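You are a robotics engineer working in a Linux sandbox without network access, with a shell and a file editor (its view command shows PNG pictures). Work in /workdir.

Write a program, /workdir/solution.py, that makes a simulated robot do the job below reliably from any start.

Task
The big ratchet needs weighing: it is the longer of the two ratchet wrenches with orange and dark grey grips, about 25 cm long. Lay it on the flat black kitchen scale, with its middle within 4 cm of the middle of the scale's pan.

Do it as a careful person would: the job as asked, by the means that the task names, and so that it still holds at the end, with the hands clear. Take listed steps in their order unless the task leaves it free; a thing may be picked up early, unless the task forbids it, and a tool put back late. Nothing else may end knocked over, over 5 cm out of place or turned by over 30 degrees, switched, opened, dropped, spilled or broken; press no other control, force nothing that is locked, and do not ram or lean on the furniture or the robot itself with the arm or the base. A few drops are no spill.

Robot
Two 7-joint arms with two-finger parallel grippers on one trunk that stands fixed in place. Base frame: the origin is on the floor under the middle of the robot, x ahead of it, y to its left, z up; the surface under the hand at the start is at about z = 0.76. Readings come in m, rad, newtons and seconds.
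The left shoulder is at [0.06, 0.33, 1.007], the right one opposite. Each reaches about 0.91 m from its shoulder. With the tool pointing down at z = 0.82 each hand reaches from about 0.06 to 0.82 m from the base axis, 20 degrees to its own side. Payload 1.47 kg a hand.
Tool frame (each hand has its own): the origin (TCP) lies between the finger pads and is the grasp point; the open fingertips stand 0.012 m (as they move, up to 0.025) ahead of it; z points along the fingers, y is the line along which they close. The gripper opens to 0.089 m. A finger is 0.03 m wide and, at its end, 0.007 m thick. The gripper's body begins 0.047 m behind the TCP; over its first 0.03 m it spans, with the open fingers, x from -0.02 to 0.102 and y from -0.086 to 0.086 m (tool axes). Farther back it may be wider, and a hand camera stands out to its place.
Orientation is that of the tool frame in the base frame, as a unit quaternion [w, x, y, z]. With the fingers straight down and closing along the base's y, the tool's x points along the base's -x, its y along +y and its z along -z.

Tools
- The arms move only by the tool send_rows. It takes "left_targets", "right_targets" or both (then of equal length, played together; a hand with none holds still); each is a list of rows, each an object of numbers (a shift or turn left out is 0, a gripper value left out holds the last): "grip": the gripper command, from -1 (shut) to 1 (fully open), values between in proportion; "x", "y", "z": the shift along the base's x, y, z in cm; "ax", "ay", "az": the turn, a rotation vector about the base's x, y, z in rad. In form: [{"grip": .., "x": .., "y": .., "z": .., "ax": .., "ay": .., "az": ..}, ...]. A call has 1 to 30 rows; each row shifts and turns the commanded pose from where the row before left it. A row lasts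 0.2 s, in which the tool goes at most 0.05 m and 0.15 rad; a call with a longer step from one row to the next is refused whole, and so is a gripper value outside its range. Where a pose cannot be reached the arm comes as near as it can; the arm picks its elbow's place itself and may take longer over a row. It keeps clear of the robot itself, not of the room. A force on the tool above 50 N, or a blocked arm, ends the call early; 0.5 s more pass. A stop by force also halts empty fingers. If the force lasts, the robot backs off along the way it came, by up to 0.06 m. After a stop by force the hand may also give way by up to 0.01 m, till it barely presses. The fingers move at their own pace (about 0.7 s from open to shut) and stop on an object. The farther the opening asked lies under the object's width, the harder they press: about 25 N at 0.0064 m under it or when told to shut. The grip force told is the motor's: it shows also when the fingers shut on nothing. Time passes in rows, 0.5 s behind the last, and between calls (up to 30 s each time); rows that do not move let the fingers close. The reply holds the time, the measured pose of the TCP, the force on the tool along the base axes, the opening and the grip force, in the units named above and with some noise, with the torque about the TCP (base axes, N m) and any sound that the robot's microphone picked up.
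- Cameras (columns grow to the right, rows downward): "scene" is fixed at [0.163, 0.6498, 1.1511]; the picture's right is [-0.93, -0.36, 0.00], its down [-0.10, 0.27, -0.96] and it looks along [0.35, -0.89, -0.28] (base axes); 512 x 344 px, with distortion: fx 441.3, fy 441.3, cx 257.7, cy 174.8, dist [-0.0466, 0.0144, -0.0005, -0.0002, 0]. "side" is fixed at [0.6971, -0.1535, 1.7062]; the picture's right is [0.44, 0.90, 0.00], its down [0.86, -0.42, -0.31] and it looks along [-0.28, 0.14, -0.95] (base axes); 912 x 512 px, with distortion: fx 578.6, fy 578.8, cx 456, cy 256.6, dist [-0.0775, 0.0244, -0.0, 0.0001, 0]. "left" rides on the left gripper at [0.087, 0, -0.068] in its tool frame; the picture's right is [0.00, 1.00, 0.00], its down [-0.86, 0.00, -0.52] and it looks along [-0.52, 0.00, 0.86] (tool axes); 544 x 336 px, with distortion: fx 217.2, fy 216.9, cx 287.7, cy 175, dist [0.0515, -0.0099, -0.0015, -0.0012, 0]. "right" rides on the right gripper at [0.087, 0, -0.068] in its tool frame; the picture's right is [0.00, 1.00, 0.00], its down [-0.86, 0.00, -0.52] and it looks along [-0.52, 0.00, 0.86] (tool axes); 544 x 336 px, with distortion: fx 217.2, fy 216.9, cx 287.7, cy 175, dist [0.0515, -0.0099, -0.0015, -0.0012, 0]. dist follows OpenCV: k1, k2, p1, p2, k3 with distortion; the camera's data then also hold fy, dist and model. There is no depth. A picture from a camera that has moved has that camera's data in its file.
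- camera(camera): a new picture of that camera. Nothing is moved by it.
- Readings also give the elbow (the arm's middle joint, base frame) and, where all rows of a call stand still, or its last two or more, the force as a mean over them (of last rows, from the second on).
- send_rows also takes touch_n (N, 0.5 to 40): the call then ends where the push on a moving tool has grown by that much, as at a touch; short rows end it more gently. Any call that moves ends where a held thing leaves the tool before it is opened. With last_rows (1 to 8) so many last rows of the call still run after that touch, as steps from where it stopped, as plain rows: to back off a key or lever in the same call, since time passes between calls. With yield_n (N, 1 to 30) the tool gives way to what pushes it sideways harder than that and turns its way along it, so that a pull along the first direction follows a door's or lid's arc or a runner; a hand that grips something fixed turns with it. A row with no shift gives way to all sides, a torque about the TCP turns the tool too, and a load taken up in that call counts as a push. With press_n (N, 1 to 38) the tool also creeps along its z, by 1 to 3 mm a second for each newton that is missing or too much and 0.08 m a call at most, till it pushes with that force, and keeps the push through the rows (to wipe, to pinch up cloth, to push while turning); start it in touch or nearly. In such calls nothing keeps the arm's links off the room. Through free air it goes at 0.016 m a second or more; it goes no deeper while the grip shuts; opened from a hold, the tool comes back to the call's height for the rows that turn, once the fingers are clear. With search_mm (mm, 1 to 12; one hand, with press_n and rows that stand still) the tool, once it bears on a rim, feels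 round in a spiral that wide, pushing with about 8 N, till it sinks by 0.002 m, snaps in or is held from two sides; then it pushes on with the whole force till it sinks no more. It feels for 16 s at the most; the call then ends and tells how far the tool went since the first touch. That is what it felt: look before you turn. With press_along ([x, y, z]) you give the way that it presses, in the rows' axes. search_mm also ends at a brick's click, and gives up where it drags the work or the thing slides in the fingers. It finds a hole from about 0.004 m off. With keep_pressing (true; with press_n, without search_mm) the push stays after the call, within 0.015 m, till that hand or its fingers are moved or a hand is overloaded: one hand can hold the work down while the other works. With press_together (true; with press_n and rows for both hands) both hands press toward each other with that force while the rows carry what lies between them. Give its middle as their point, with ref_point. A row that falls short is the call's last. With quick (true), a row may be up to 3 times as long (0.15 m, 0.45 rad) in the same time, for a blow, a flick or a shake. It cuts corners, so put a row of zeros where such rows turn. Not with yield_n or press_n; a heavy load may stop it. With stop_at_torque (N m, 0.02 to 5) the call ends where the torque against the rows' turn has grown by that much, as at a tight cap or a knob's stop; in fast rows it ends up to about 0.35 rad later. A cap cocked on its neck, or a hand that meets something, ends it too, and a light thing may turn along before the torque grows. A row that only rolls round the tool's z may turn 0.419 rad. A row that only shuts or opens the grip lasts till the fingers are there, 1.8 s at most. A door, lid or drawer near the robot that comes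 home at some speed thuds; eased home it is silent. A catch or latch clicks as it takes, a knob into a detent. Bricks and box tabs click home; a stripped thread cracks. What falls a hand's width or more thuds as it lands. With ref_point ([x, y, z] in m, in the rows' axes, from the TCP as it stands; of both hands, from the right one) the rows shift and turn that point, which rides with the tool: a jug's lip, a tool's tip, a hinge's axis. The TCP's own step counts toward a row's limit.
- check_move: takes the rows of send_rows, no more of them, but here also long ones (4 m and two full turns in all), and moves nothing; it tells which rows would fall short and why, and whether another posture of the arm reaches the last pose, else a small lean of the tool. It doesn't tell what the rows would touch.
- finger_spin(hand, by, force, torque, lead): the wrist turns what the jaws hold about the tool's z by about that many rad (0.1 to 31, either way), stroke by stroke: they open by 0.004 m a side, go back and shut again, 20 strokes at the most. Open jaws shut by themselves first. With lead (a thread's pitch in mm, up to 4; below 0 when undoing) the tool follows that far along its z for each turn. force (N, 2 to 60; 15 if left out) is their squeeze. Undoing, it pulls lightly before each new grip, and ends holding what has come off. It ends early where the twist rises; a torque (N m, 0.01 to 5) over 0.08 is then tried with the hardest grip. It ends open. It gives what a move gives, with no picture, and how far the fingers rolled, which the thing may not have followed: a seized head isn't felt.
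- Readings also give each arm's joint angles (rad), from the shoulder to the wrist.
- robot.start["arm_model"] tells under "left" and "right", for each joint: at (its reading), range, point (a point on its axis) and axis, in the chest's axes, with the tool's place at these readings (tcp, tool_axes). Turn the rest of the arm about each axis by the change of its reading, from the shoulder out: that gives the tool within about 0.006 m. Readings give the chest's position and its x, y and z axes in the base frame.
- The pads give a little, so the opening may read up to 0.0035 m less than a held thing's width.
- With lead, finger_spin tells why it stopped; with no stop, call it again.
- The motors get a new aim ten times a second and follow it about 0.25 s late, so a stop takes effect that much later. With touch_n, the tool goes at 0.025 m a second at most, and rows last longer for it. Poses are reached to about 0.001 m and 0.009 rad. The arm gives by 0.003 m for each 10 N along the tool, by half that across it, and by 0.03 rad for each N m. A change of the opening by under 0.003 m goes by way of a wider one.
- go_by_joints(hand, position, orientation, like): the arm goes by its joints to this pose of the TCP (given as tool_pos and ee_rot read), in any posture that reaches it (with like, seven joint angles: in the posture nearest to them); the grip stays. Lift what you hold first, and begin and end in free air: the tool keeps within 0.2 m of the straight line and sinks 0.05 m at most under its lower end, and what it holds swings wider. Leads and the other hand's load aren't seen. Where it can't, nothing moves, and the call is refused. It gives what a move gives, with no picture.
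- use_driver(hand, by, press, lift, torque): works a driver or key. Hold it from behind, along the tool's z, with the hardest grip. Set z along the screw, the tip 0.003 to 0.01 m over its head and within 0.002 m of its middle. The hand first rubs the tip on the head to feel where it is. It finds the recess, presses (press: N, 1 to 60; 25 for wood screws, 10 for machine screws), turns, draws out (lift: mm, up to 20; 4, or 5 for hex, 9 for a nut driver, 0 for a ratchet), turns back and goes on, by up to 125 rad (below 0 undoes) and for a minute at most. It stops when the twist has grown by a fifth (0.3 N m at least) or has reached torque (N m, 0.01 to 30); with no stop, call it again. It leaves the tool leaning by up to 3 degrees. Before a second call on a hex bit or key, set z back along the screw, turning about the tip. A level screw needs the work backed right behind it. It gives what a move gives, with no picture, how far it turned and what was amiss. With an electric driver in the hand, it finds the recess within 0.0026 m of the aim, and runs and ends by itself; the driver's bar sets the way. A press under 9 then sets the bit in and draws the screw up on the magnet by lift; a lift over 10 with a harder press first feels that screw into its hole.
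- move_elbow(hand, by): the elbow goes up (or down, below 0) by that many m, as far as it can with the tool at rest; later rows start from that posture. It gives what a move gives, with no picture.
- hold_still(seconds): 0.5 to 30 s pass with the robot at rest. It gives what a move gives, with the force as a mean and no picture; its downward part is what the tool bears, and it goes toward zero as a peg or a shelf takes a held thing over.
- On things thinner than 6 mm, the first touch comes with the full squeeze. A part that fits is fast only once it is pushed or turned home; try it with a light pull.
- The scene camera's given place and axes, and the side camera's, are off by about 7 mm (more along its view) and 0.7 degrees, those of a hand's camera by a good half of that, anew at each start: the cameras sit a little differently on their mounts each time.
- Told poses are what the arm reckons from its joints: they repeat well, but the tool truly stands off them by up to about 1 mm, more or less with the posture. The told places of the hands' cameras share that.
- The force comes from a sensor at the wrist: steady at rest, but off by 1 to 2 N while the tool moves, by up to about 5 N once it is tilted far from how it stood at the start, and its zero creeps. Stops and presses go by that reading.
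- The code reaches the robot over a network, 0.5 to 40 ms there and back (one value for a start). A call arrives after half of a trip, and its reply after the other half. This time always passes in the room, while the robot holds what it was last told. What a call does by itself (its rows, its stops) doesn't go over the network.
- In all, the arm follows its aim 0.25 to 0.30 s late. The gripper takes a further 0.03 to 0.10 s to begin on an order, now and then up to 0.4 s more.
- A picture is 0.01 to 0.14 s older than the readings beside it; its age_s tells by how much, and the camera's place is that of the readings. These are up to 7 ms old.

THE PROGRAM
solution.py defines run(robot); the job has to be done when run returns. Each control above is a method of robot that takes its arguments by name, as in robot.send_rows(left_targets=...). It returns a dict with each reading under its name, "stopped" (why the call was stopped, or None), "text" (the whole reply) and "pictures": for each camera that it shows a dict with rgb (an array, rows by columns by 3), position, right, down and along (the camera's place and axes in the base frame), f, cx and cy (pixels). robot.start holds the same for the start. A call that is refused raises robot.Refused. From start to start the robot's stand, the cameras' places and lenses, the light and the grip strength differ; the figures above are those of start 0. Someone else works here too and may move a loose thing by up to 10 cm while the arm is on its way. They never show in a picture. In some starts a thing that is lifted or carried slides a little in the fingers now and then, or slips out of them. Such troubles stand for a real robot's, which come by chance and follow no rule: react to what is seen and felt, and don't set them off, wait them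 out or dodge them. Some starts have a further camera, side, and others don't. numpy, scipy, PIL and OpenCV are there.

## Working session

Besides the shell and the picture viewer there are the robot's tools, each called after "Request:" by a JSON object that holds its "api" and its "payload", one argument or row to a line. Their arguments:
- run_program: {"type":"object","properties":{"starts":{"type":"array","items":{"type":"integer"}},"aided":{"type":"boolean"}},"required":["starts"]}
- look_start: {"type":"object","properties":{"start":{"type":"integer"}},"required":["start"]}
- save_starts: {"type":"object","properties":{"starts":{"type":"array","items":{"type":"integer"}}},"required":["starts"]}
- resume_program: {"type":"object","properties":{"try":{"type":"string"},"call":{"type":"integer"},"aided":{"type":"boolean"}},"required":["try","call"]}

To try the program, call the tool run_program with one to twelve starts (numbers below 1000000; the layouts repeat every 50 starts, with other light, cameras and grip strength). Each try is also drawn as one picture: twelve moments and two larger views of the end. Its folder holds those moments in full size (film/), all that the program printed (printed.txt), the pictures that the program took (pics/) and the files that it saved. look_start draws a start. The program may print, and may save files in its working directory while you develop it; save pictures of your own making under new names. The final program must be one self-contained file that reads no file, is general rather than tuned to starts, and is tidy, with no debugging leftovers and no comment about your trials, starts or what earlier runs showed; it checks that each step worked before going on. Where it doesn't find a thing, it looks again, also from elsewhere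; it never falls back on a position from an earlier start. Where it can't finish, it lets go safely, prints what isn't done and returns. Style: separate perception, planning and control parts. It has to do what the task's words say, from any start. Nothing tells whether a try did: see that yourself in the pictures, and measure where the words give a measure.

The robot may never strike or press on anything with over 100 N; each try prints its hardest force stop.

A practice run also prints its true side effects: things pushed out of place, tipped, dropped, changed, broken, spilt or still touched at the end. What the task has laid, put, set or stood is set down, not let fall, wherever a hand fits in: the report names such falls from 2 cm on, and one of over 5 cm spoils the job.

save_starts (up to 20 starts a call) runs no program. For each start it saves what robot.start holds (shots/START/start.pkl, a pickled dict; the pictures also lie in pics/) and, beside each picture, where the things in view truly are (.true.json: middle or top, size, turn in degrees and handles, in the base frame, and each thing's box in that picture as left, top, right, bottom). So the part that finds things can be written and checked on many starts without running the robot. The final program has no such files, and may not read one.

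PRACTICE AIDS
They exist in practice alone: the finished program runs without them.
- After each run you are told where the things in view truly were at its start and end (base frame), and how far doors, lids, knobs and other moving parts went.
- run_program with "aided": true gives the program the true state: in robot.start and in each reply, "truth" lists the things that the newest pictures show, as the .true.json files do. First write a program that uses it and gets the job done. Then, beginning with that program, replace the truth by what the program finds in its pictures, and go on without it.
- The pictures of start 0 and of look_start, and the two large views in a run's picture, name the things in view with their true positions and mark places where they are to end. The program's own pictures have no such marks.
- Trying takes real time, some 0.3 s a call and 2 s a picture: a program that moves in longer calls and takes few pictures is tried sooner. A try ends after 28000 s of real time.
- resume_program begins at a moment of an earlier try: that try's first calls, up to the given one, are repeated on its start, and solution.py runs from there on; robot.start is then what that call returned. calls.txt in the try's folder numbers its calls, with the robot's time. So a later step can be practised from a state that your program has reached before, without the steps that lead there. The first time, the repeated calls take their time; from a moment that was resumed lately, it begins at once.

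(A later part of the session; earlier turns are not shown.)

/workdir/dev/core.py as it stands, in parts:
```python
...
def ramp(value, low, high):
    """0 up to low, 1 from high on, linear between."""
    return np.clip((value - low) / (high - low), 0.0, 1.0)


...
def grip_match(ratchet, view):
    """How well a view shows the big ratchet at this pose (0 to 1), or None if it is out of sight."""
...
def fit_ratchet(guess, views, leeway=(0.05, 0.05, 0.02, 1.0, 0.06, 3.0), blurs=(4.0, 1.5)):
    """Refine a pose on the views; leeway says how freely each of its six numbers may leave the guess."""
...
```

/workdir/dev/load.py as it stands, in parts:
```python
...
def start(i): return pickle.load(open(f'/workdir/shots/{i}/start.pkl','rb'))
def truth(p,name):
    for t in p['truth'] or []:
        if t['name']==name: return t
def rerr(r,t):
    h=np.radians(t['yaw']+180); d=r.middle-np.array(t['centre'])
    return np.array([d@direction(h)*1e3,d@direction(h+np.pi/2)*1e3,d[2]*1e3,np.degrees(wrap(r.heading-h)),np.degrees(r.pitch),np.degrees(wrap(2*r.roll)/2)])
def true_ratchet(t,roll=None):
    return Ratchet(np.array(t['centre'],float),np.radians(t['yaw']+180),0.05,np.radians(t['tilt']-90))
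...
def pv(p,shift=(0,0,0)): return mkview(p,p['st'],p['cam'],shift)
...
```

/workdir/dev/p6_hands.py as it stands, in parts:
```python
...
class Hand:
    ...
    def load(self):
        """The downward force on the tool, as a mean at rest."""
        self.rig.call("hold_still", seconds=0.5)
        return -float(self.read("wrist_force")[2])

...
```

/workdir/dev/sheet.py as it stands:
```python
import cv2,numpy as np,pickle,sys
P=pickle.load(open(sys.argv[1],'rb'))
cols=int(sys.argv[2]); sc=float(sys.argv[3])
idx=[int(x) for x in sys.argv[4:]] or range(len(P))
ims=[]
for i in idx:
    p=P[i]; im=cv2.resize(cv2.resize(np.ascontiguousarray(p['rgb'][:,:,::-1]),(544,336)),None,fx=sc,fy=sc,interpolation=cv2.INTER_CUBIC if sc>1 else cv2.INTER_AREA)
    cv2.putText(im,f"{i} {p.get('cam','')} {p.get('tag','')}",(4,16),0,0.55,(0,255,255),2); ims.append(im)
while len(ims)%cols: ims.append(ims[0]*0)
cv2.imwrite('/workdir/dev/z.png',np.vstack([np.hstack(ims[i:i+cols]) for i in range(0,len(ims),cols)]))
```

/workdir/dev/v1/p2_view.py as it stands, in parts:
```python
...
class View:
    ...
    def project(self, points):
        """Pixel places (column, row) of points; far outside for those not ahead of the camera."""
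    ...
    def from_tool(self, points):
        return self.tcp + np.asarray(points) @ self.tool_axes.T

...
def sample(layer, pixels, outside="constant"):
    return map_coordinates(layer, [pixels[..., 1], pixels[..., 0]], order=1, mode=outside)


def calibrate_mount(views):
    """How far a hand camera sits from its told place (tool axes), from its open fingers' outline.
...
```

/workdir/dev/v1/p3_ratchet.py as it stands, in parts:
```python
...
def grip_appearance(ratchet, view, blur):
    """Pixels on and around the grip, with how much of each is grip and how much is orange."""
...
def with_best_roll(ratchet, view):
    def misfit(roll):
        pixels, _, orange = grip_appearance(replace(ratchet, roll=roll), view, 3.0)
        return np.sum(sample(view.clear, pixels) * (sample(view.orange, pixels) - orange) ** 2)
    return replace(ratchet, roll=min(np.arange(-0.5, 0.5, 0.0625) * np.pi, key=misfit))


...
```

Request:
{"api": "run_program", "payload": {
  "starts": [26,30,31,32,33],
  "aided": true
}}

```text
start 26: the program crashed; ended at 274 s after 193 calls; force stops 0; side effects: none; picture: runs/014_start26/film.png
truly, at the start (base frame, m): big ratchet middle [0.663, 0.106, 0.778], turned 177.0 degrees; kitchen scale pan top [0.388, -0.11, 0.778], turned -90.0 degrees; spinner handle middle [0.585, 0.206, 0.772], turned 100.0 degrees; kitchen scale middle [0.37, -0.11, 0.769], turned -90.0 degrees; kitchen scale tare button middle [0.284, -0.165, 0.779], slid to -0.0 (shut 0.0, open 0.002); long spline bit middle [0.568, 0.028, 0.774], turned -102.0 degrees; worn sealing ring middle [0.592, 0.272, 0.769], turned -90.0 degrees; long spline bit middle [0.583, 0.025, 0.774], turned -102.0 degrees; reducer cover middle [0.596, 0.271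, 0.766], turned -90.0 degrees; small ratchet middle [0.649, 0.154, 0.771], turned -164.0 degrees; long hex bit middle [0.598, 0.023, 0.774], turned -102.0 degrees; long hex bit middle [0.614, 0.019, 0.774], turned -102.0 degrees; small socket middle [0.667, 0.219, 0.766], turned 100.0 degrees; reducer body middle [0.597, 0.362, 0.783], turned -90.0 degrees; long star bit middle [0.651, 0.011, 0.774], turned -102.0 degrees; bit case catch middle [0.606, -0.155, 0.785], turned to -0.0 degrees (shut 0.0, open 25.0)
truly, at the end (base frame, m): big ratchet middle [0.663, 0.106, 0.778], turned 177.0 degrees; kitchen scale pan top [0.388, -0.11, 0.778], turned -90.0 degrees; small ratchet middle [0.649, 0.154, 0.771], turned -164.0 degrees; long hex bit middle [0.598, 0.023, 0.774], turned -102.0 degrees; long hex bit middle [0.614, 0.019, 0.774], turned -102.0 degrees; long spline bit middle [0.583, 0.025, 0.774], turned -102.0 degrees; long spline bit middle [0.568, 0.028, 0.774], turned -102.0 degrees; small ratchet reverse lever middle [0.689, 0.174, 0.774], turned to 25.0 degrees (shut -25.0, open 25.0); long star bit middle [0.651, 0.011, 0.774], turned -102.0 degrees; long star bit middle [0.668, 0.008, 0.774], turned -102.0 degrees; star bit socket middle [0.712, 0.149, 0.769], turned -164.0 degrees; short hex bit middle [0.694, 0.025, 0.774], turned -102.0 degrees; bit case middle [0.656, 0.016, 0.77], turned -102.0 degrees; spinner handle middle [0.585, 0.206, 0.772], turned 100.0 degrees; big ratchet reverse lever middle [0.744, 0.115, 0.782], turned to 25.0 degrees (shut -25.0, open 25.0); small socket middle [0.667, 0.219, 0.766], turned 100.0 degrees
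truly, parts that move: kitchen scale tare button slides from 0 (shut) to 2 (open) mm: -0 at the start, -0 to -0 on the way, -0 at the end; bit case catch turns from 0 (shut) to 25 (open) degrees: -0 at the start, -0 to -0 on the way, -0 at the end; bit case lid turns from 0 (shut) to 180 (open) degrees: 180 at the start, 180 to 180 on the way, 180 at the end; small ratchet reverse lever turns from -25 (shut) to 25 (open) degrees: 25 at the start, 25 to 25 on the way, 25 at the end; big ratchet reverse lever turns from -25 (shut) to 25 (open) degrees: 25 at the start, 25 to 25 on the way, 25 at the end; small ratchet drive turns from 0 (shut) to 360 (open) degrees: 0 at the start, 0 to 0 on the way, 0 at the end
mode right
Setback: the right hand fell short of its pose.
Setback: the right hand fell short of its pose.
Setback: the right hand fell short of its pose.
Setback: the right hand fell short of its pose.
Setback: the right hand fell short of its pose.
Setback: the right hand fell short of its pose.
Setback: the right hand fell short of its pose.
Setback: the right hand fell short of its pose.
Not done: the big ratchet was not seen to lie on the middle of the scale.
Traceback (most recent call last):
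  File "solution.py", line 1097, in run
    if abs(d).max()>0.0025 or abs(b['yaw']-a['yaw'])>2: print('moved',n,np.round(d*1e3),b['yaw']-a['yaw'])
                                  ~^^^^^^^
KeyError: 'yaw'

start 30: the program crashed; ended at 167 s after 112 calls; force stops 0; side effects: none; picture: runs/014_start30/film.png
truly, at the start (base frame, m): big ratchet middle [0.663, 0.106, 0.778], turned 177.0 degrees; kitchen scale pan top [0.388, -0.11, 0.778], turned -90.0 degrees; kitchen scale middle [0.37, -0.11, 0.769], turned -90.0 degrees; kitchen scale tare button middle [0.284, -0.165, 0.779], slid to -0.0 (shut 0.0, open 0.002); bit case catch middle [0.606, -0.155, 0.785], turned to -0.0 degrees (shut 0.0, open 25.0); bit case lid middle [0.632, -0.098, 0.772], turned to 180.0 degrees (shut 0.0, open 180.0); long spline bit middle [0.568, 0.028, 0.774], turned -102.0 degrees; long spline bit middle [0.583, 0.025, 0.774], turned -102.0 degrees; spinner handle middle [0.585, 0.206, 0.772], turned 100.0 degrees; long hex bit middle [0.598, 0.023, 0.774], turned -102.0 degrees; long hex bit middle [0.614, 0.019, 0.774], turned -102.0 degrees; long star bit middle [0.651, 0.011, 0.774], turned -102.0 degrees; worn sealing ring middle [0.592, 0.272, 0.769], turned -90.0 degrees; reducer cover middle [0.596, 0.271, 0.766], turned -90.0 degrees; short hex bit middle [0.681, -0.019, 0.774], turned -102.0 degrees; long star bit middle [0.668, 0.008, 0.774], turned -102.0 degrees
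truly, at the end (base frame, m): big ratchet middle [0.368, -0.098, 0.796], turned 141.0 degrees; kitchen scale pan top [0.388, -0.11, 0.778], turned -90.0 degrees; spinner handle middle [0.585, 0.206, 0.772], turned 100.0 degrees; small ratchet middle [0.653, 0.159, 0.772], turned -156.0 degrees; long spline bit middle [0.568, 0.028, 0.774], turned -102.0 degrees; worn sealing ring middle [0.592, 0.272, 0.769], turned -90.0 degrees; large socket middle [0.433, -0.187, 0.797], turned 141.0 degrees; long spline bit middle [0.583, 0.025, 0.774], turned -102.0 degrees; reducer cover middle [0.596, 0.271, 0.766], turned -90.0 degrees; long hex bit middle [0.598, 0.022, 0.774], turned -102.0 degrees; small socket middle [0.667, 0.219, 0.766], turned 100.0 degrees; long hex bit middle [0.614, 0.019, 0.774], turned -102.0 degrees; star bit socket middle [0.716, 0.163, 0.769], turned -156.0 degrees; long star bit middle [0.651, 0.011, 0.774], turned -102.0 degrees; big ratchet release button middle [0.458, -0.155, 0.797], slid to -0.0 (shut 0.0, open 0.003); blender box lid middle [0.865, 0.072, 1.051], turned to -0.0 degrees (shut 0.0, open 150.0)
truly, parts that move: kitchen scale tare button slides from 0 (shut) to 2 (open) mm: -0 at the start, -0 to -0 on the way, -0 at the end; bit case catch turns from 0 (shut) to 25 (open) degrees: -0 at the start, -0 to -0 on the way, -0 at the end; bit case lid turns from 0 (shut) to 180 (open) degrees: 180 at the start, 180 to 180 on the way, 180 at the end; big ratchet reverse lever turns from -25 (shut) to 25 (open) degrees: 25 at the start, 25 to 25 on the way, 25 at the end; big ratchet release button slides from 0 (shut) to 3 (open) mm: -0 at the start, -0 to -0 on the way, -0 at the end; small ratchet reverse lever turns from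 -25 (shut) to 25 (open) degrees: 25 at the start, 25 to 25 on the way, 25 at the end; small ratchet release button slides from 0 (shut) to 3 (open) mm: -0 at the start, -0 to -0 on the way, -0 at the end; test pump slides from 0 (shut) to 55 (open) mm: -0 at the start, -0 to -0 on the way, -0 at the end
mode carry:1:drop(kw,0.4)
Setback: close views do not show the big ratchet in one place.
Setback: the left hand was stopped (injected slip).
Done: the big ratchet lies on the scale, 2.3 cm from the middle of the pan.
moved small ratchet [4. 5. 1.] 8.0
Traceback (most recent call last):
  File "solution.py", line 1097, in run
    if abs(d).max()>0.0025 or abs(b['yaw']-a['yaw'])>2: print('moved',n,np.round(d*1e3),b['yaw']-a['yaw'])
                                  ~^^^^^^^
KeyError: 'yaw'

start 31: the program crashed; ended at 113 s after 79 calls; force stops 0; side effects: none; picture: runs/014_start31/film.png
truly, at the start (base frame, m): big ratchet middle [0.663, 0.156, 0.778], turned 177.0 degrees; kitchen scale pan top [0.388, -0.06, 0.778], turned -90.0 degrees; spinner handle middle [0.585, 0.256, 0.772], turned 100.0 degrees; long spline bit middle [0.568, 0.078, 0.774], turned -102.0 degrees; kitchen scale middle [0.37, -0.06, 0.769], turned -90.0 degrees; kitchen scale tare button middle [0.284, -0.115, 0.779], slid to -0.0 (shut 0.0, open 0.002); long spline bit middle [0.583, 0.075, 0.774], turned -102.0 degrees; long hex bit middle [0.598, 0.073, 0.774], turned -102.0 degrees; worn sealing ring middle [0.592, 0.322, 0.769], turned -90.0 degrees; small ratchet middle [0.649, 0.204, 0.771], turned -164.0 degrees; reducer cover middle [0.596, 0.321, 0.766], turned -90.0 degrees; long hex bit middle [0.614, 0.069, 0.774], turned -102.0 degrees; long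 star bit middle [0.651, 0.061, 0.774], turned -102.0 degrees; small socket middle [0.667, 0.269, 0.766], turned 100.0 degrees; bit case middle [0.657, 0.066, 0.77], turned -102.0 degrees; bit case catch middle [0.606, -0.105, 0.785], turned to -0.0 degrees (shut 0.0, open 25.0)
truly, at the end (base frame, m): big ratchet middle [0.364, -0.06, 0.796], turned 139.0 degrees; kitchen scale pan top [0.388, -0.06, 0.778], turned -90.0 degrees; long spline bit middle [0.568, 0.078, 0.774], turned -102.0 degrees; long spline bit middle [0.583, 0.075, 0.774], turned -102.0 degrees; spinner handle middle [0.585, 0.256, 0.772], turned 100.0 degrees; long hex bit middle [0.598, 0.073, 0.774], turned -102.0 degrees; long hex bit middle [0.614, 0.069, 0.774], turned -102.0 degrees; small ratchet middle [0.649, 0.204, 0.771], turned -164.0 degrees; large socket middle [0.426, -0.15, 0.793], turned 139.0 degrees; long star bit middle [0.651, 0.061, 0.774], turned -102.0 degrees; long star bit middle [0.668, 0.058, 0.774], turned -102.0 degrees; bit case middle [0.657, 0.066, 0.77], turned -102.0 degrees; big ratchet release button middle [0.452, -0.12, 0.801], slid to -0.0 (shut 0.0, open 0.003); short hex bit middle [0.694, 0.074, 0.774], turned -102.0 degrees; small socket middle [0.667, 0.269, 0.766], turned 100.0 degrees; blender box lid middle [0.865, 0.122, 1.051], turned to -0.0 degrees (shut 0.0, open 150.0)
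truly, parts that move: kitchen scale tare button slides from 0 (shut) to 2 (open) mm: -0 at the start, -0 to -0 on the way, -0 at the end; bit case catch turns from 0 (shut) to 25 (open) degrees: -0 at the start, -0 to -0 on the way, -0 at the end; bit case lid turns from 0 (shut) to 180 (open) degrees: 180 at the start, 180 to 180 on the way, 180 at the end; big ratchet reverse lever turns from -25 (shut) to 25 (open) degrees: 25 at the start, 25 to 25 on the way, 25 at the end; small ratchet reverse lever turns from -25 (shut) to 25 (open) degrees: 25 at the start, 25 to 25 on the way, 25 at the end; small ratchet drive turns from 0 (shut) to 360 (open) degrees: 0 at the start, 0 to 0 on the way, 0 at the end; big ratchet release button slides from 0 (shut) to 3 (open) mm: -0 at the start, -0 to -0 on the way, -0 at the end; big ratchet drive turns from 0 (shut) to 360 (open) degrees: 0 at the start, 0 to 3.3 on the way, 3.3 at the end
mode carry:1:drop(kw,0.5)
Setback: the left hand was stopped (injected slip).
Done: the big ratchet lies on the scale, 2.1 cm from the middle of the pan.
Traceback (most recent call last):
  File "solution.py", line 1097, in run
    if abs(d).max()>0.0025 or abs(b['yaw']-a['yaw'])>2: print('moved',n,np.round(d*1e3),b['yaw']-a['yaw'])
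                                  ~^^^^^^^
KeyError: 'yaw'

start 32: the program crashed; ended at 126 s after 85 calls; force stops 0; side effects: none; picture: runs/014_start32/film.png
truly, at the start (base frame, m): big ratchet middle [0.663, 0.106, 0.778], turned 177.0 degrees; kitchen scale pan top [0.388, -0.11, 0.778], turned -90.0 degrees; bit case catch middle [0.606, -0.155, 0.785], turned to -0.0 degrees (shut 0.0, open 25.0); kitchen scale middle [0.37, -0.11, 0.769], turned -90.0 degrees; cover bolt middle [0.75, -0.286, 0.818], turned -90.0 degrees; bit case lid middle [0.632, -0.098, 0.772], turned to 180.0 degrees (shut 0.0, open 180.0); loose bolt middle [0.537, -0.487, 0.768], turned 68.0 degrees; cover bolt middle [0.75, -0.334, 0.818], turned -90.0 degrees; pressure screw middle [0.741, -0.31, 0.792], turned to 0.0 degrees (shut 0.0, open 720.0); kitchen scale tare button middle [0.284, -0.165, 0.779], slid to -0.0 (shut 0.0, open 0.002); loose bolt middle [0.586, -0.488, 0.768], turned -86.0 degrees; test pump middle [0.745, -0.47, 0.941], slid to -0.0 (shut 0.0, open 0.055); spinner handle middle [0.585, 0.206, 0.772], turned 100.0 degrees; loose bolt middle [0.53, -0.513, 0.768], turned -21.0 degrees; vent valve middle [0.744, -0.41, 0.81], turned to 0.0 degrees (shut 0.0, open 90.0); loose bolt middle [0.562, -0.523, 0.768], turned 13.0 degrees
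truly, at the end (base frame, m): big ratchet middle [0.372, -0.1, 0.796], turned 139.0 degrees; kitchen scale pan top [0.388, -0.11, 0.778], turned -90.0 degrees; spinner handle middle [0.585, 0.206, 0.772], turned 100.0 degrees; small ratchet middle [0.649, 0.154, 0.771], turned -164.0 degrees; worn sealing ring middle [0.592, 0.272, 0.769], turned -90.0 degrees; long spline bit middle [0.568, 0.028, 0.774], turned -102.0 degrees; long spline bit middle [0.583, 0.025, 0.774], turned -102.0 degrees; reducer cover middle [0.596, 0.271, 0.766], turned -90.0 degrees; small ratchet reverse lever middle [0.689, 0.174, 0.774], turned to 25.0 degrees (shut -25.0, open 25.0); large socket middle [0.432, -0.192, 0.793], turned 139.0 degrees; long hex bit middle [0.598, 0.023, 0.774], turned -102.0 degrees; small socket middle [0.667, 0.219, 0.766], turned 100.0 degrees; long hex bit middle [0.614, 0.019, 0.774], turned -102.0 degrees; small ratchet release button middle [0.704, 0.177, 0.775], slid to -0.0 (shut 0.0, open 0.003); star bit socket middle [0.712, 0.149, 0.769], turned -164.0 degrees; big ratchet release button middle [0.459, -0.162, 0.801], slid to -0.0 (shut 0.0, open 0.003)
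truly, parts that move: bit case catch turns from 0 (shut) to 25 (open) degrees: -0 at the start, -0 to -0 on the way, -0 at the end; bit case lid turns from 0 (shut) to 180 (open) degrees: 180 at the start, 180 to 180 on the way, 180 at the end; pressure screw turns from 0 (shut) to 720 (open) degrees: 0 at the start, 0 to 0 on the way, 0 at the end; kitchen scale tare button slides from 0 (shut) to 2 (open) mm: -0 at the start, -0 to -0 on the way, -0 at the end; test pump slides from 0 (shut) to 55 (open) mm: -0 at the start, -0 to -0 on the way, -0 at the end; vent valve turns from 0 (shut) to 90 (open) degrees: 0 at the start, 0 to 0 on the way, 0 at the end; small ratchet reverse lever turns from -25 (shut) to 25 (open) degrees: 25 at the start, 25 to 25 on the way, 25 at the end; small ratchet release button slides from 0 (shut) to 3 (open) mm: -0 at the start, -0 to -0 on the way, -0 at the end
mode carry:2:drop(kw,0.65)
Setback: the left hand was stopped (injected slip).
Done: the big ratchet lies on the scale, 1.7 cm from the middle of the pan.
Traceback (most recent call last):
  File "solution.py", line 1097, in run
    if abs(d).max()>0.0025 or abs(b['yaw']-a['yaw'])>2: print('moved',n,np.round(d*1e3),b['yaw']-a['yaw'])
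                                  ~^^^^^^^
KeyError: 'yaw'

start 33: the program crashed; ended at 443 s after 268 calls; force stops 0; side effects: none; picture: runs/014_start33/film.png
truly, at the start (base frame, m): big ratchet middle [0.663, 0.156, 0.778], turned 177.0 degrees; kitchen scale pan top [0.388, -0.06, 0.778], turned -90.0 degrees; kitchen scale middle [0.37, -0.06, 0.769], turned -90.0 degrees; bit case catch middle [0.606, -0.105, 0.785], turned to -0.0 degrees (shut 0.0, open 25.0); kitchen scale tare button middle [0.284, -0.115, 0.779], slid to -0.0 (shut 0.0, open 0.002); spinner handle middle [0.585, 0.256, 0.772], turned 100.0 degrees; bit case lid middle [0.632, -0.048, 0.772], turned to 180.0 degrees (shut 0.0, open 180.0); long spline bit middle [0.568, 0.078, 0.774], turned -102.0 degrees; long spline bit middle [0.583, 0.075, 0.774], turned -102.0 degrees; long hex bit middle [0.598, 0.073, 0.774], turned -102.0 degrees; long hex bit middle [0.614, 0.069, 0.774], turned -102.0 degrees; worn sealing ring middle [0.592, 0.322, 0.769], turned -90.0 degrees; reducer cover middle [0.596, 0.321, 0.766], turned -90.0 degrees; small ratchet middle [0.649, 0.204, 0.771], turned -164.0 degrees; long star bit middle [0.651, 0.061, 0.774], turned -102.0 degrees; short hex bit middle [0.681, 0.031, 0.774], turned -102.0 degrees
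truly, at the end (base frame, m): big ratchet middle [0.37, -0.047, 0.796], turned 141.0 degrees; kitchen scale pan top [0.388, -0.06, 0.778], turned -90.0 degrees; long spline bit middle [0.568, 0.078, 0.774], turned -102.0 degrees; long spline bit middle [0.583, 0.075, 0.774], turned -102.0 degrees; spinner handle middle [0.585, 0.256, 0.772], turned 100.0 degrees; long hex bit middle [0.598, 0.073, 0.774], turned -102.0 degrees; long hex bit middle [0.614, 0.069, 0.774], turned -102.0 degrees; small ratchet middle [0.649, 0.204, 0.771], turned -165.0 degrees; long star bit middle [0.651, 0.061, 0.774], turned -102.0 degrees; large socket middle [0.434, -0.136, 0.793], turned 141.0 degrees; long star bit middle [0.668, 0.058, 0.774], turned -102.0 degrees; bit case middle [0.657, 0.066, 0.77], turned -102.0 degrees; short hex bit middle [0.694, 0.075, 0.774], turned -102.0 degrees; blender box lid middle [0.865, 0.122, 1.051], turned to -0.0 degrees (shut 0.0, open 150.0); small socket middle [0.667, 0.269, 0.766], turned 100.0 degrees; star bit socket middle [0.712, 0.198, 0.769], turned -165.0 degrees
truly, parts that move: bit case catch turns from 0 (shut) to 25 (open) degrees: -0 at the start, -0 to -0 on the way, -0 at the end; kitchen scale tare button slides from 0 (shut) to 2 (open) mm: -0 at the start, -0 to -0 on the way, -0 at the end; bit case lid turns from 0 (shut) to 180 (open) degrees: 180 at the start, 180 to 180 on the way, 180 at the end; pressure screw turns from 0 (shut) to 720 (open) degrees: 0 at the start, 0 to 0 on the way, 0 at the end; test pump slides from 0 (shut) to 55 (open) mm: -0 at the start, -0 to -0 on the way, -0 at the end; blender box lid turns from 0 (shut) to 150 (open) degrees: -0 at the start, -0 to -0 on the way, -0 at the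 end; big ratchet reverse lever turns from -25 (shut) to 25 (open) degrees: 25 at the start, 25 to 25 on the way, 25 at the end; small ratchet reverse lever turns from -25 (shut) to 25 (open) degrees: 25 at the start, 25 to 25 on the way, 25 at the end
mode pick_up:6:drop(kw,0.7)
Setback: the plate was not felt where it was seen.
Setback: the left hand was stopped (injected slip).
Setback: the plate was not felt where it was seen.
Setback: the plate was not felt where it was seen.
Done: the big ratchet lies on the scale, 2.2 cm from the middle of the pan.
Traceback (most recent call last):
  File "solution.py", line 1097, in run
    if abs(d).max()>0.0025 or abs(b['yaw']-a['yaw'])>2: print('moved',n,np.round(d*1e3),b['yaw']-a['yaw'])
                                  ~^^^^^^^
KeyError: 'yaw'
```

```bash
cd /workdir; sed -i "s/abs(b\['yaw'\]-a\['yaw'\])>2: print('moved',n,np.round(d\*1e3),b\['yaw'\]-a\['yaw'\])/abs(b.get('yaw',0)-a.get('yaw',0))>2: print('moved',n,np.round(d*1e3),b.get('yaw',0)-a.get('yaw',0))/" dev/harness2.py
sed -n '2,14p' runs/014_start30/notes.txt | cut -c1-110; echo; grep "carry\|set_down" runs/014_start33/notes.txt | grep -v find_scale | cut -c1-100
python - <<'E'
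import pickle,re
L=pickle.load(open('/workdir/runs/014_start33/log.pkl','rb'))
for i,(n,kw,t) in enumerate(L):
    if kw.get('touch_n')==3.0:
        prev=[x for x in L[:i] if x[0]=='send_rows'][-1][2]
        g=lambda k,t:(re.search(k+r'[^\]]*\]',t) or [''])[0]
        print(i,kw,'|',t[:150].replace('\n',' '),'|',g('left_tool_pos',t),g('left_wrist_force',t),'prev',g('left_tool_pos',prev),g('left_wrist_force',prev))
E
```

```text
  8.4 #5 survey find_scale err x-0 y+2 h+0.4 m0.70
  8.4 #5 survey find_ratchet none
  8.4 #5 survey find_ratchet none
 15.5 #7 survey find_ratchet err s-2 l+3 z+5 h+0.7 p+3.8 m0.78
 15.5 #7 survey find_ratchet err s+25 l+80 z-4 h-129.4 p+5.4 m0.61
 15.5 survey done left  w0.0888 z0.9998 [1.1 1.5 0.8]
 21.0 share_roles done left  w0.0888 z0.9998 [1.1 1.5 0.8]
 25.5 #9 sight find_ratchet none
 25.5 #9 sight find_ratchet err s+2 l+0 z-1 h+1.0 p+3.0 m0.61
 31.4 let_go_safely done left  w0.0888 z0.9598 [0.7 1.5 0.8]
 41.8 #13 survey find_scale err x-0 y+2 h-0.2 m0.70
 41.8 #13 survey find_ratchet none
 41.8 #13 survey find_ratchet none

 68.0 #18 carry follow_ratchet err s+5 l+1 z-7 h+1.1 p+1.0 m0.84
 73.2 #20 carry follow_ratchet err s+5 l+1 z-7 h+1.2 p+1.2 m0.82
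 73.2 carry done left  w0.0163 z0.8367 [-5.6  0.4  0.7]
224.3 #52 carry follow_ratchet err s+3 l+1 z-5 h+0.9 p+0.5 m0.85
229.2 #54 carry follow_ratchet err s+5 l+2 z-8 h+1.2 p+0.5 m0.82
229.2 carry done left  w0.0160 z0.8351 [-5.6  0.4  0.7]
321.1 #72 carry follow_ratchet err s+4 l+1 z-6 h+0.7 p+1.1 m0.84
326.1 #74 carry follow_ratchet err s+4 l+1 z-6 h+0.7 p+1.5 m0.82
326.1 carry done left  w0.0160 z0.8348 [-5.6  0.4  0.7]
417.9 #92 carry follow_ratchet err s+4 l+2 z-5 h+0.4 p+1.8 m0.83
422.9 #94 carry follow_ratchet err s+5 l+1 z-6 h-0.4 p+1.2 m0.83
422.9 carry done left  w0.0160 z0.8347 [-5.6  0.4  0.7]
429.9 set_down done left  w0.0336 z0.8737 [-5.6  0.4  0.7]
49 {'left_targets': 8, 'touch_n': 3.0} | time_s: 77.5 left_tool_pos: [0.3796, -0.0545, 0.8067] left_ee_rot: [-0.002, 0.331, 0.944, 0.0] left_wrist_force: [0.2, -0.2, -6.0] left_ft_torque: [0. | left_tool_pos: [0.3796, -0.0545, 0.8067] left_wrist_force: [0.2, -0.2, -6.0] prev left_tool_pos: [0.3795, -0.0551, 0.8367] left_wrist_force: [0.3, 0.0, -5.9]
52 {'left_targets': 13, 'touch_n': 3.0} | time_s: 88.2 left_tool_pos: [0.6741, 0.1572, 0.7895] left_ee_rot: [0.0, 0.017, 1.0, -0.003] left_wrist_force: [-0.1, -0.5, -4.7] left_ft_torque: [-0.0 | left_tool_pos: [0.6741, 0.1572, 0.7895] left_wrist_force: [-0.1, -0.5, -4.7] prev left_tool_pos: [0.674, 0.157, 0.8369] left_wrist_force: [0.2, 0.1, -6.0]
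142 {'left_targets': 7, 'touch_n': 3.0} | time_s: 232.9 left_tool_pos: [0.3812, -0.0547, 0.8085] left_ee_rot: [0.003, 0.332, 0.943, 0.002] left_wrist_force: [0.3, 0.0, -6.0] left_ft_torque: [- | left_tool_pos: [0.3812, -0.0547, 0.8085] left_wrist_force: [0.3, 0.0, -6.0] prev left_tool_pos: [0.3814, -0.0549, 0.8351] left_wrist_force: [0.3, 0.1, -6.2]
145 {'left_targets': 13, 'touch_n': 3.0} | time_s: 243.6 left_tool_pos: [0.6749, 0.1597, 0.7903] left_ee_rot: [0.0, 0.007, 1.0, 0.001] left_wrist_force: [0.4, 0.1, -5.3] left_ft_torque: [-0.04, | left_tool_pos: [0.6749, 0.1597, 0.7903] left_wrist_force: [0.4, 0.1, -5.3] prev left_tool_pos: [0.6739, 0.1595, 0.8354] left_wrist_force: [0.2, 0.0, -6.2]
199 {'left_targets': 8, 'touch_n': 3.0} | time_s: 330.0 left_tool_pos: [0.3807, -0.0545, 0.806] left_ee_rot: [0.001, 0.334, 0.943, 0.0] left_wrist_force: [1.0, 1.1, -4.4] left_ft_torque: [-0.0 | left_tool_pos: [0.3807, -0.0545, 0.806] left_wrist_force: [1.0, 1.1, -4.4] prev left_tool_pos: [0.3801, -0.0548, 0.8348] left_wrist_force: [0.6, 0.5, -6.3]
202 {'left_targets': 13, 'touch_n': 3.0} | time_s: 340.4 left_tool_pos: [0.6757, 0.1628, 0.7917] left_ee_rot: [0.004, -0.008, 1.0, 0.0] left_wrist_force: [0.3, -0.1, -5.7] left_ft_torque: [-0.0 | left_tool_pos: [0.6757, 0.1628, 0.7917] left_wrist_force: [0.3, -0.1, -5.7] prev left_tool_pos: [0.6759, 0.1629, 0.8348] left_wrist_force: [0.5, 0.2, -6.3]
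256 {'left_targets': 6, 'touch_n': 3.0} | time_s: 426.7 left_tool_pos: [0.3788, -0.0549, 0.814] left_ee_rot: [0.002, 0.335, 0.942, 0.0] left_wrist_force: [0.4, 0.2, -5.6] left_ft_torque: [-0.1 | left_tool_pos: [0.3788, -0.0549, 0.814] left_wrist_force: [0.4, 0.2, -5.6] prev left_tool_pos: [0.379, -0.0547, 0.8347] left_wrist_force: [0.4, 0.3, -6.2]
```

```bash
cd /workdir; python dev/sheet.py runs/014_start30/explore.pkl 2 1.4 6 7 8 9; cat dev/load.py; cat dev/t15.py; grep -c . runs/014_start30/notes.txt; grep "find_ratchet err\|follow_ratchet\|sight done" runs/014_start30/notes.txt | cut -c1-90 | tail -n +4
```

```text
import pickle,glob,re,time,numpy as np,cv2,os
src=''.join(open(f).read() for f in sorted(glob.glob('/workdir/dev/p[0-9]_*.py')))
open('/workdir/dev/core.py','w').write(src)
from core import *
np.set_printoptions(precision=3,suppress=True,linewidth=200)
def mkview(p,st,cam,shift=(0,0,0)):
    q=st[cam+'_ee_rot']
    return View(p,np.array(st[cam+'_tool_pos']),Rotation.from_quat([q[1],q[2],q[3],q[0]]).as_matrix(),st[cam+'_width'],np.array(shift,float))
def start(i): return pickle.load(open(f'/workdir/shots/{i}/start.pkl','rb'))
def truth(p,name):
    for t in p['truth'] or []:
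        if t['name']==name: return t
def rerr(r,t):
    h=np.radians(t['yaw']+180); d=r.middle-np.array(t['centre'])
    return np.array([d@direction(h)*1e3,d@direction(h+np.pi/2)*1e3,d[2]*1e3,np.degrees(wrap(r.heading-h)),np.degrees(r.pitch),np.degrees(wrap(2*r.roll)/2)])
def true_ratchet(t,roll=None):
    return Ratchet(np.array(t['centre'],float),np.radians(t['yaw']+180),0.05,np.radians(t['tilt']-90))
def overlay(v,r,size=90,k=4,layers=True):
    c=v.project(r.at(-0.05)).astype(int); 
    x0,y0=c[0]-size//2,c[1]-int(size*0.7); w,h=size,int(round(size*1.4))
    M=np.array([[k,0,-x0*k],[0,k,-y0*k]],float)
    W=lambda im:cv2.warpAffine(im,M,(w*k,h*k),flags=cv2.INTER_LINEAR)
    a=W(v.rgb[:,:,::-1].astype('u1')); b=W((np.dstack([v.grey,v.green*0.5,v.orange])*255*(0.4+0.6*v.clear[...,None])).astype('u1'))
    pix,body,o=grip_appearance(r,v,1.5)
    for p,bb,oo in zip(pix,body,o):
        if bb>0.5: cv2.circle(b,tuple(((p-[x0,y0])*k).round().astype(int)),1,(0,255,255) if oo>0.5 else (255,255,255),-1)
    return np.vstack([a,b])
R6=[8,21,24,35,13,14]
def run6(i): return pickle.load(open(f'/workdir/runs/006_start{i}/explore.pkl','rb'))
def run4(i): return pickle.load(open(f'/workdir/runs/004_start{i}/explore.pkl','rb'))
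def pv(p,shift=(0,0,0)): return mkview(p,p['st'],p['cam'],shift)
def shifts(P): return {c:calibrate_mount([pv(p) for p in P if p['cam']==c and p['st'][c+'_width']>0.085]) for c in('left','right')}
import json
def start_truth(i):
    out={}
    for f in glob.glob(f'/workdir/shots/{i}/pics/*.true.json'):
        T=json.load(open(f)); T=T if isinstance(T,list) else T.get('things',T)
        for t in T: out[t['name']]=t
    return out
def serr(s,t): return np.r_[(s.centre-t['centre'][:2])*1e3,np.degrees(wrap(s.heading-np.radians(t['yaw']+90)))]
def hide_scale(v,t):
    c=np.array(t['centre']); v.hide(np.array([(c[0]+a*.125,c[1]+b*.1,0.778) for a in(-1,1) for b in(-1,1)])); return v
def factors(ratchet,view):
    pixels, body, orange = grip_appearance(ratchet, view, 1.5); station = GRIP_GRID[0]
    clear = sample(view.clear, pixels) > 0.9; dark = clear & (body > 0.9) & (orange < 0.1)
    so, sg = sample(view.orange, pixels), sample(view.grey, pixels)
    ov=lambda part:np.minimum(orange, so)[part].sum()/ max(np.maximum(orange, so)[part].sum(), 1e-6)
    rear = dark & (station < PANEL_END)
    return np.array([ov(clear),ov(clear&(station>COLLAR_BACK)),sg[dark].mean(),sg[rear].mean() if rear.any() else 1,shaft_evidence(ratchet,view)])
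from load import *
import core
core.FAIR_MATCH=0.0
# best stereo match of anything that is not the big ratchet
for i in R6:
    P=run6(i); sh=shifts(P); t=truth(P[6],'big ratchet'); out=[]
    V=[pv(P[j],sh['left']) for j in(6,7)]
    for v in V:
        find_ratchet(v)
        for f in find_ratchet.fits:
            e=rerr(f,t)
            if np.abs(e[:2]).max()<20 and abs(e[3])<15: continue
            g=fit_ratchet(f,V); e=rerr(g,t)
            if np.abs(e[:2]).max()<20 and abs(e[3])<15: continue
            out.append((round(g.match,2),round(f.match,2),e[:4].round().tolist()))
    print(i,sorted(out)[-2:])
o=pickle.load(open('/tmp/o.pkl','rb'))
for x in sorted(o,key=lambda x:-x[4])[:12]: print(x[0],x[1],round(x[4],2),x[6].round())
53
 48.8 #15 survey find_ratchet err s-2 l+3 z+5 h+0.8 p+3.7 m0.82
 48.8 #15 survey find_ratchet err s+100 l+205 z-2 h+91.1 p+3.5 m0.51
 58.9 #17 sight find_ratchet err s+5 l+3 z-5 h+7.7 p+4.4 m0.50
 58.9 #17 sight find_ratchet err s+2 l+0 z-0 h+0.5 p+2.7 m0.71
 58.9 sight done left err s+2 l+1 z+0 h+0.4 p+4.1 m0.62 w0.0888 z0.9052 [0.7 1.5 0.8]
 64.9 #18 pick_up follow_ratchet err s+4 l+1 z-4 h+1.5 p+4.5 m0.73
 70.0 #19 pick_up follow_ratchet err s+5 l+0 z-4 h+0.6 p+4.3 m0.78
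 96.5 #23 survey find_ratchet err s-0 l+1 z+2 h+0.7 p+3.2 m0.54
105.0 #25 survey find_ratchet err s+2 l+2 z+0 h+0.6 p+2.7 m0.73
105.0 #25 survey find_ratchet err s+2 l-2 z+0 h-0.5 p+3.3 m0.75
114.8 #27 sight find_ratchet err s+3 l+1 z-1 h-0.0 p+2.7 m0.64
114.8 #27 sight find_ratchet err s+3 l+0 z-1 h-0.9 p+3.0 m0.70
114.8 sight done left err s+3 l+0 z-1 h-0.5 p+1.4 m0.64 w0.0888 z0.9011 [0.7 1.5 0.8]
120.5 #28 pick_up follow_ratchet err s+4 l-1 z-5 h-1.3 p+1.9 m0.81
130.0 #29 pick_up follow_ratchet err s+5 l-1 z-6 h-1.4 p+2.3 m0.72
135.0 #30 pick_up follow_ratchet err s+6 l-1 z-4 h-1.3 p+2.4 m0.67
141.8 #31 carry follow_ratchet err s+5 l-1 z-5 h-0.1 p+2.2 m0.80
147.1 #33 carry follow_ratchet err s+3 l-0 z-3 h-0.1 p+2.1 m0.84
158.3 #36 sight find_ratchet err s+16 l-5 z-19 h-0.3 p+4.6 m0.68
158.3 #36 sight find_ratchet err s+13 l+3 z-16 h-0.8 p+3.3 m0.76
158.3 sight done left err s+2 l+1 z+0 h-0.3 p+2.3 m0.81 w0.0888 z0.9165 [0.7 1.5 0.8]
```

View /workdir/dev/z.png

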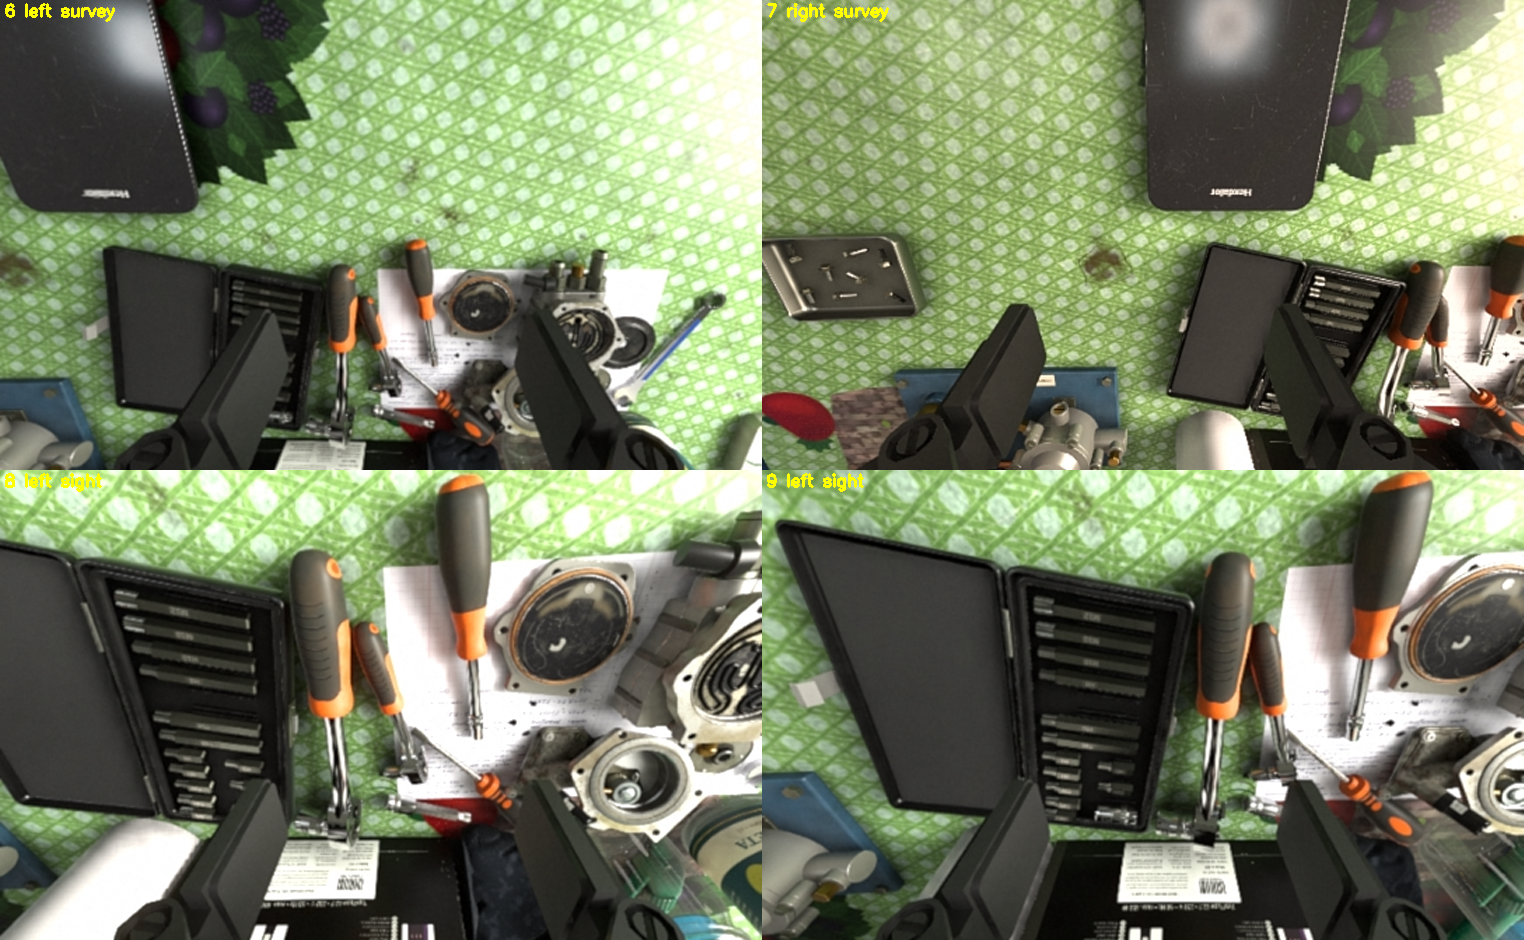

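```bash
cd /workdir/dev; export OMP_NUM_THREADS=1 OPENBLAS_NUM_THREADS=1; nproc; cat > t16.py <<'E'
from load import *
# gather every picture with a fresh truth of the ratchet, with calibrated mounts
D=[]
for f in sorted(glob.glob('/workdir/runs/0*/explore.pkl')):
    run=f.split('/')[-2]
    if int(run[:3]) not in(6,7,8,9,12,13,14): continue
    P=pickle.load(open(f,'rb'))
    if len(P)<6 or 'cam' not in P[0]: continue
    sh={c:calibrate_mount([pv(p) for p in P if p['cam']==c and p['st'][c+'_width']>0.088 and p.get('tag')!='start'][:4]) for c in('left','right')}
    seen=set()
    for j,p in enumerate(P):
        t=truth(p,'big ratchet')
        if not t or 'big ratchet' not in p.get('fresh',['big ratchet']): continue
        key=(p['cam'],tuple(np.round(p['st'][p['cam']+'_tool_pos'],2)),tuple(np.round(t['centre'],2)))
        if key in seen: continue
        seen.add(key); q=dict(p); q.update(run=run,j=j,shift=sh[p['cam']]); D.append(q)
pickle.dump(D,open('/tmp/D.pkl','wb')); print(len(D))
E
python t16.py; cat > t17.py <<'E'
from load import *
D=pickle.load(open('/tmp/D.pkl','rb')); rows={}
for p in D:
    v=pv(p,p['shift']); t=truth(p,'big ratchet'); r=with_best_roll(true_ratchet(t),v)
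    pix,body,o=grip_appearance(r,v,4.0); cl=sample(v.clear,pix)>0.9
    dark=cl&(body>0.95)&(o<0.02); col=cl&(o>0.9)
    if dark.sum()<100 or col.sum()<10: continue
    R,G,B=cv2.split(v.rgb); m=np.maximum(R,G); g=sample(m,pix)[dark]
    f=np.array([sample(m,v.project(v.from_tool([(x,s*v.opening/2,z) for x in(-.008,0,.008) for z in(0,-.01,-.02)]))) for s in(-1,1)])
    c=m[v.clear>0]
    rows.setdefault((p['run'],p['cam']),[]).append((np.median(g),np.percentile(g,85),np.median(sample(R,pix)[col]),c.mean(),*np.percentile(c,(50,75,90)),np.median(f)))
for k,a in sorted(rows.items(),key=lambda kv:np.median(np.array(kv[1])[:,1])):
    a=np.array(a)
    if k[1]=='left': print(k[0],len(a),np.median(a,0).round(),'g85 range',a[:,1].min().round(),a[:,1].max().round())
A=np.concatenate(list(rows.values()))
for i,n in enumerate('- - red mean p50 p75 p90 finger'.split()):
    if i>1: q=A[:,1]/A[:,i]; print(n,np.percentile(q,(1,10,50,90,99)),np.std(np.log(q)).round(3))
print(np.percentile(A[:,1],(1,10,50,90,99)),np.std(np.log(A[:,1])))
E
python t17.py
```

```text
1
714
012_start18 20 [ 39.  56. 182.  82.  86. 124. 146.  32.] g85 range 41.0 72.0
009_start17 10 [ 42.  56. 185.  75.  52. 116. 161.  31.] g85 range 49.0 69.0
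009_start16 16 [ 44.  57. 183.  84.  75. 127. 147.  29.] g85 range 47.0 68.0
014_start32 15 [ 45.  57. 200.  77.  59. 122. 149.  31.] g85 range 52.0 72.0
009_start18 15 [ 40.  59. 185.  79.  78. 118. 148.  31.] g85 range 48.0 66.0
009_start15 11 [ 48.  60. 214.  82.  65. 125. 181.  36.] g85 range 48.0 78.0
009_start19 10 [ 45.  62. 209.  80.  67. 126. 174.  30.] g85 range 54.0 72.0
013_start24 11 [ 47.  63. 203.  84.  74. 132. 164.  37.] g85 range 54.0 75.0
013_start27 9 [ 49.  63. 209.  89.  72. 140. 182.  24.] g85 range 55.0 78.0
013_start28 16 [ 55.  64. 185.  90.  80. 146. 171.  39.] g85 range 48.0 78.0
006_start14 15 [ 52.  65. 184.  86.  76. 131. 157.  27.] g85 range 48.0 88.0
008_start0 9 [ 52.  65. 211.  88.  72. 144. 185.  37.] g85 range 59.0 86.0
012_start21 20 [ 45.  66. 206.  88.  89. 131. 157.  30.] g85 range 47.0 78.0
006_start24 16 [ 55.  66. 203.  90.  84. 139. 162.  32.] g85 range 52.0 74.0
006_start13 9 [ 44.  66. 217.  84.  72. 131. 169.  28.] g85 range 52.0 79.0
013_start29 16 [ 48.  67. 230.  91.  73. 142. 177.  34.] g85 range 54.0 82.0
006_start8 15 [ 51.  69. 208.  98.  84. 147. 173.  32.] g85 range 53.0 78.0
006_start21 15 [ 53.  71. 210.  84.  73. 130. 165.  25.] g85 range 47.0 85.0
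014_start33 20 [ 47.  73. 212.  81.  53. 121. 199.  33.] g85 range 44.0 90.0
013_start23 30 [ 56.  73. 235.  94.  76. 154. 188.  39.] g85 range 56.0 90.0
006_start35 16 [ 63.  80. 219. 102.  92. 162. 195.  35.] g85 range 60.0 92.0
014_start31 15 [ 60.  81. 209. 100. 101. 153. 182.  39.] g85 range 65.0 114.0
014_start26 2 [ 66.  89. 244. 141. 159. 210. 235.  44.] g85 range 82.0 96.0
012_start22 20 [ 72.  91. 221. 122. 132. 171. 200.  46.] g85 range 67.0 110.0
014_start30 16 [ 72.  99. 245. 119. 113. 182. 232.  46.] g85 range 83.0 145.0
012_start20 15 [ 78. 100. 251. 101.  88. 154. 201.  45.] g85 range 78.0 120.0
009_start20 13 [ 82. 101. 248. 102.  87. 153. 207.  42.] g85 range 79.0 122.0
red [0.252 0.286 0.326 0.424 0.565] 0.166
mean [0.468 0.595 0.754 0.929 1.101] 0.181
p50 [0.4   0.533 0.866 1.261 1.614] 0.325
p75 [0.331 0.391 0.486 0.614 0.769] 0.175
p90 [0.292 0.331 0.396 0.471 0.571] 0.141
finger [1.327 1.563 1.983 2.597 3.167] 0.197
[ 45.045  53.507  68.688  95.501 119.311] 0.21893610511961245
```

```bash
cd /workdir/dev; export OMP_NUM_THREADS=1 OPENBLAS_NUM_THREADS=1; cat > t18.py <<'E'
from load import *
import core,sys
o=[]
for i in range(40):
    S=start(i); o.append([np.percentile(np.asarray(S['pictures'][c]['rgb'])[...,:2].max(2),90) for c in('left','right')])
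o=np.array(o); print('p90 by start, sorted',np.sort(o[:,0]).astype(int)); print('30:',o[30],'20:',o[20],'18:',o[18])
D=pickle.load(open('/tmp/D.pkl','rb'))
def classes(v,mode):
    rgb=v.rgb; p90=np.percentile(rgb[...,:2].max(2)[v.clear>0],90); gain=np.clip(170/p90,0.6,1.6)
    if mode=='old': gain=1
    red,green,blue=cv2.split(rgb*(gain if mode=='all' else 1)); g=1 if mode=='all' else gain
    hue=(green-blue)/np.maximum(red-blue,1.0)
    k=150/g if mode=='dark' and g>1 else 150
    v.orange=ramp((red-green)/(red+green+blue+k),0.04,0.19)*ramp(hue,0.10,0.20)*ramp(red*g,60,100)
    v.green=ramp((green-np.maximum(red,blue))/(green+20),0.05,0.13)
    v.grey=(1-v.orange)*(1-np.maximum(v.green,ramp(np.maximum(red,green)*g,105,165)))
    return v
def expose(p,g):
    q=dict(p); q['rgb']=np.clip(p['rgb'].astype(np.float32)*g,0,255); return q
if __name__=='__main__':
  sets={'bright':[p for p in D if p['run'] in('014_start30','012_start20','012_start22','014_start31')],'dark':[p for p in D if p['run'] in('012_start18','009_start16','014_start32','009_start17')]}
  for name,g in(('bright',1.0),('bright',1.2),('dark',1.0),('dark',0.7)):
    S=[p for p in sets[name] if p['cam']=='left' and p['tag'] in('sight','pick_up','carry','survey')]
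    for mode in('old','all','thr','dark'):
        M=[];E=[]
        for p in S:
            v=classes(pv(expose(p,g),p['shift']),mode); t=truth(p,'big ratchet'); r=with_best_roll(true_ratchet(t),v)
            if grip_match(r,v) is None: continue
            f=fit_ratchet(r,[v],leeway=(0.01,0.01,0.005,0.2,0.03,1.0),blurs=(4.0,1.5)); M.append(f.match); E.append(rerr(f,t)[:4])
        print(name,g,mode,len(M),'match',np.percentile(M,(0,10,50)),'rms',np.sqrt(np.mean(np.square(E),0)).round(1),'bias',np.mean(E,0).round(1),flush=True)
E
time python t18.py
```

```text
p90 by start, sorted [146 164 169 171 179 180 181 181 184 184 186 186 190 190 192 194 195 199 201 203 206 215 216 217 217 217 220 221 222 224 228 228 230 231 236 236 239 251 253 255]
30: [251. 228.] 20: [239. 211.] 18: [164. 179.]
bright 1.0 old 62 match [0.366 0.701 0.854] rms [2.5 1.5 3.3 0.8] bias [ 1.1  0.   1.2 -0.2]
bright 1.0 all 62 match [0.45  0.642 0.867] rms [2.5 1.5 3.4 1. ] bias [ 1.1  0.1  1.1 -0.3]
bright 1.0 thr 62 match [0.496 0.688 0.864] rms [2.5 1.6 3.4 1. ] bias [ 1.   0.1  1.4 -0.3]
bright 1.0 dark 62 match [0.496 0.688 0.864] rms [2.5 1.6 3.4 1. ] bias [ 1.   0.1  1.4 -0.3]
bright 1.2 old 62 match [0.269 0.503 0.783] rms [3.3 1.7 4.5 1.5] bias [ 1.9 -0.5 -0.1 -0.1]
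bright 1.2 all 62 match [0.271 0.52  0.831] rms [3.  2.  3.8 1.2] bias [ 1.4 -0.6  0.4 -0.6]
bright 1.2 thr 62 match [0.288 0.516 0.842] rms [2.7 2.1 3.6 1.1] bias [ 1.3 -0.6  0.9 -0.6]
bright 1.2 dark 62 match [0.288 0.516 0.842] rms [2.7 2.1 3.6 1.1] bias [ 1.3 -0.6  0.9 -0.6]
dark 1.0 old 58 match [0.799 0.842 0.879] rms [2.  1.5 2.7 0.9] bias [0.6 0.9 0.4 0.5]
dark 1.0 all 58 match [0.827 0.86  0.881] rms [1.8 1.5 2.4 0.9] bias [0.3 0.8 1.  0.4]
dark 1.0 thr 58 match [0.83  0.86  0.884] rms [1.9 1.5 2.5 0.9] bias [0.5 0.8 0.7 0.5]
dark 1.0 dark 58 match [0.826 0.86  0.881] rms [1.8 1.5 2.5 0.9] bias [0.3 0.8 1.1 0.4]
dark 0.7 old 58 match [0.582 0.682 0.837] rms [3.2 1.8 4.7 1.2] bias [ 1.9  1.1 -2.8  0.9]
dark 0.7 all 58 match [0.825 0.856 0.878] rms [1.9 1.5 2.5 0.9] bias [0.4 0.8 0.8 0.5]
dark 0.7 thr 58 match [0.806 0.85  0.886] rms [2.1 1.4 2.6 0.9] bias [ 0.9  0.8 -0.6  0.6]
dark 0.7 dark 58 match [0.825 0.859 0.88 ] rms [1.9 1.5 2.6 0.9] bias [0.4 0.8 0.9 0.5]
real	1m44.028s
user	1m42.004s
sys	0m0.564s
```

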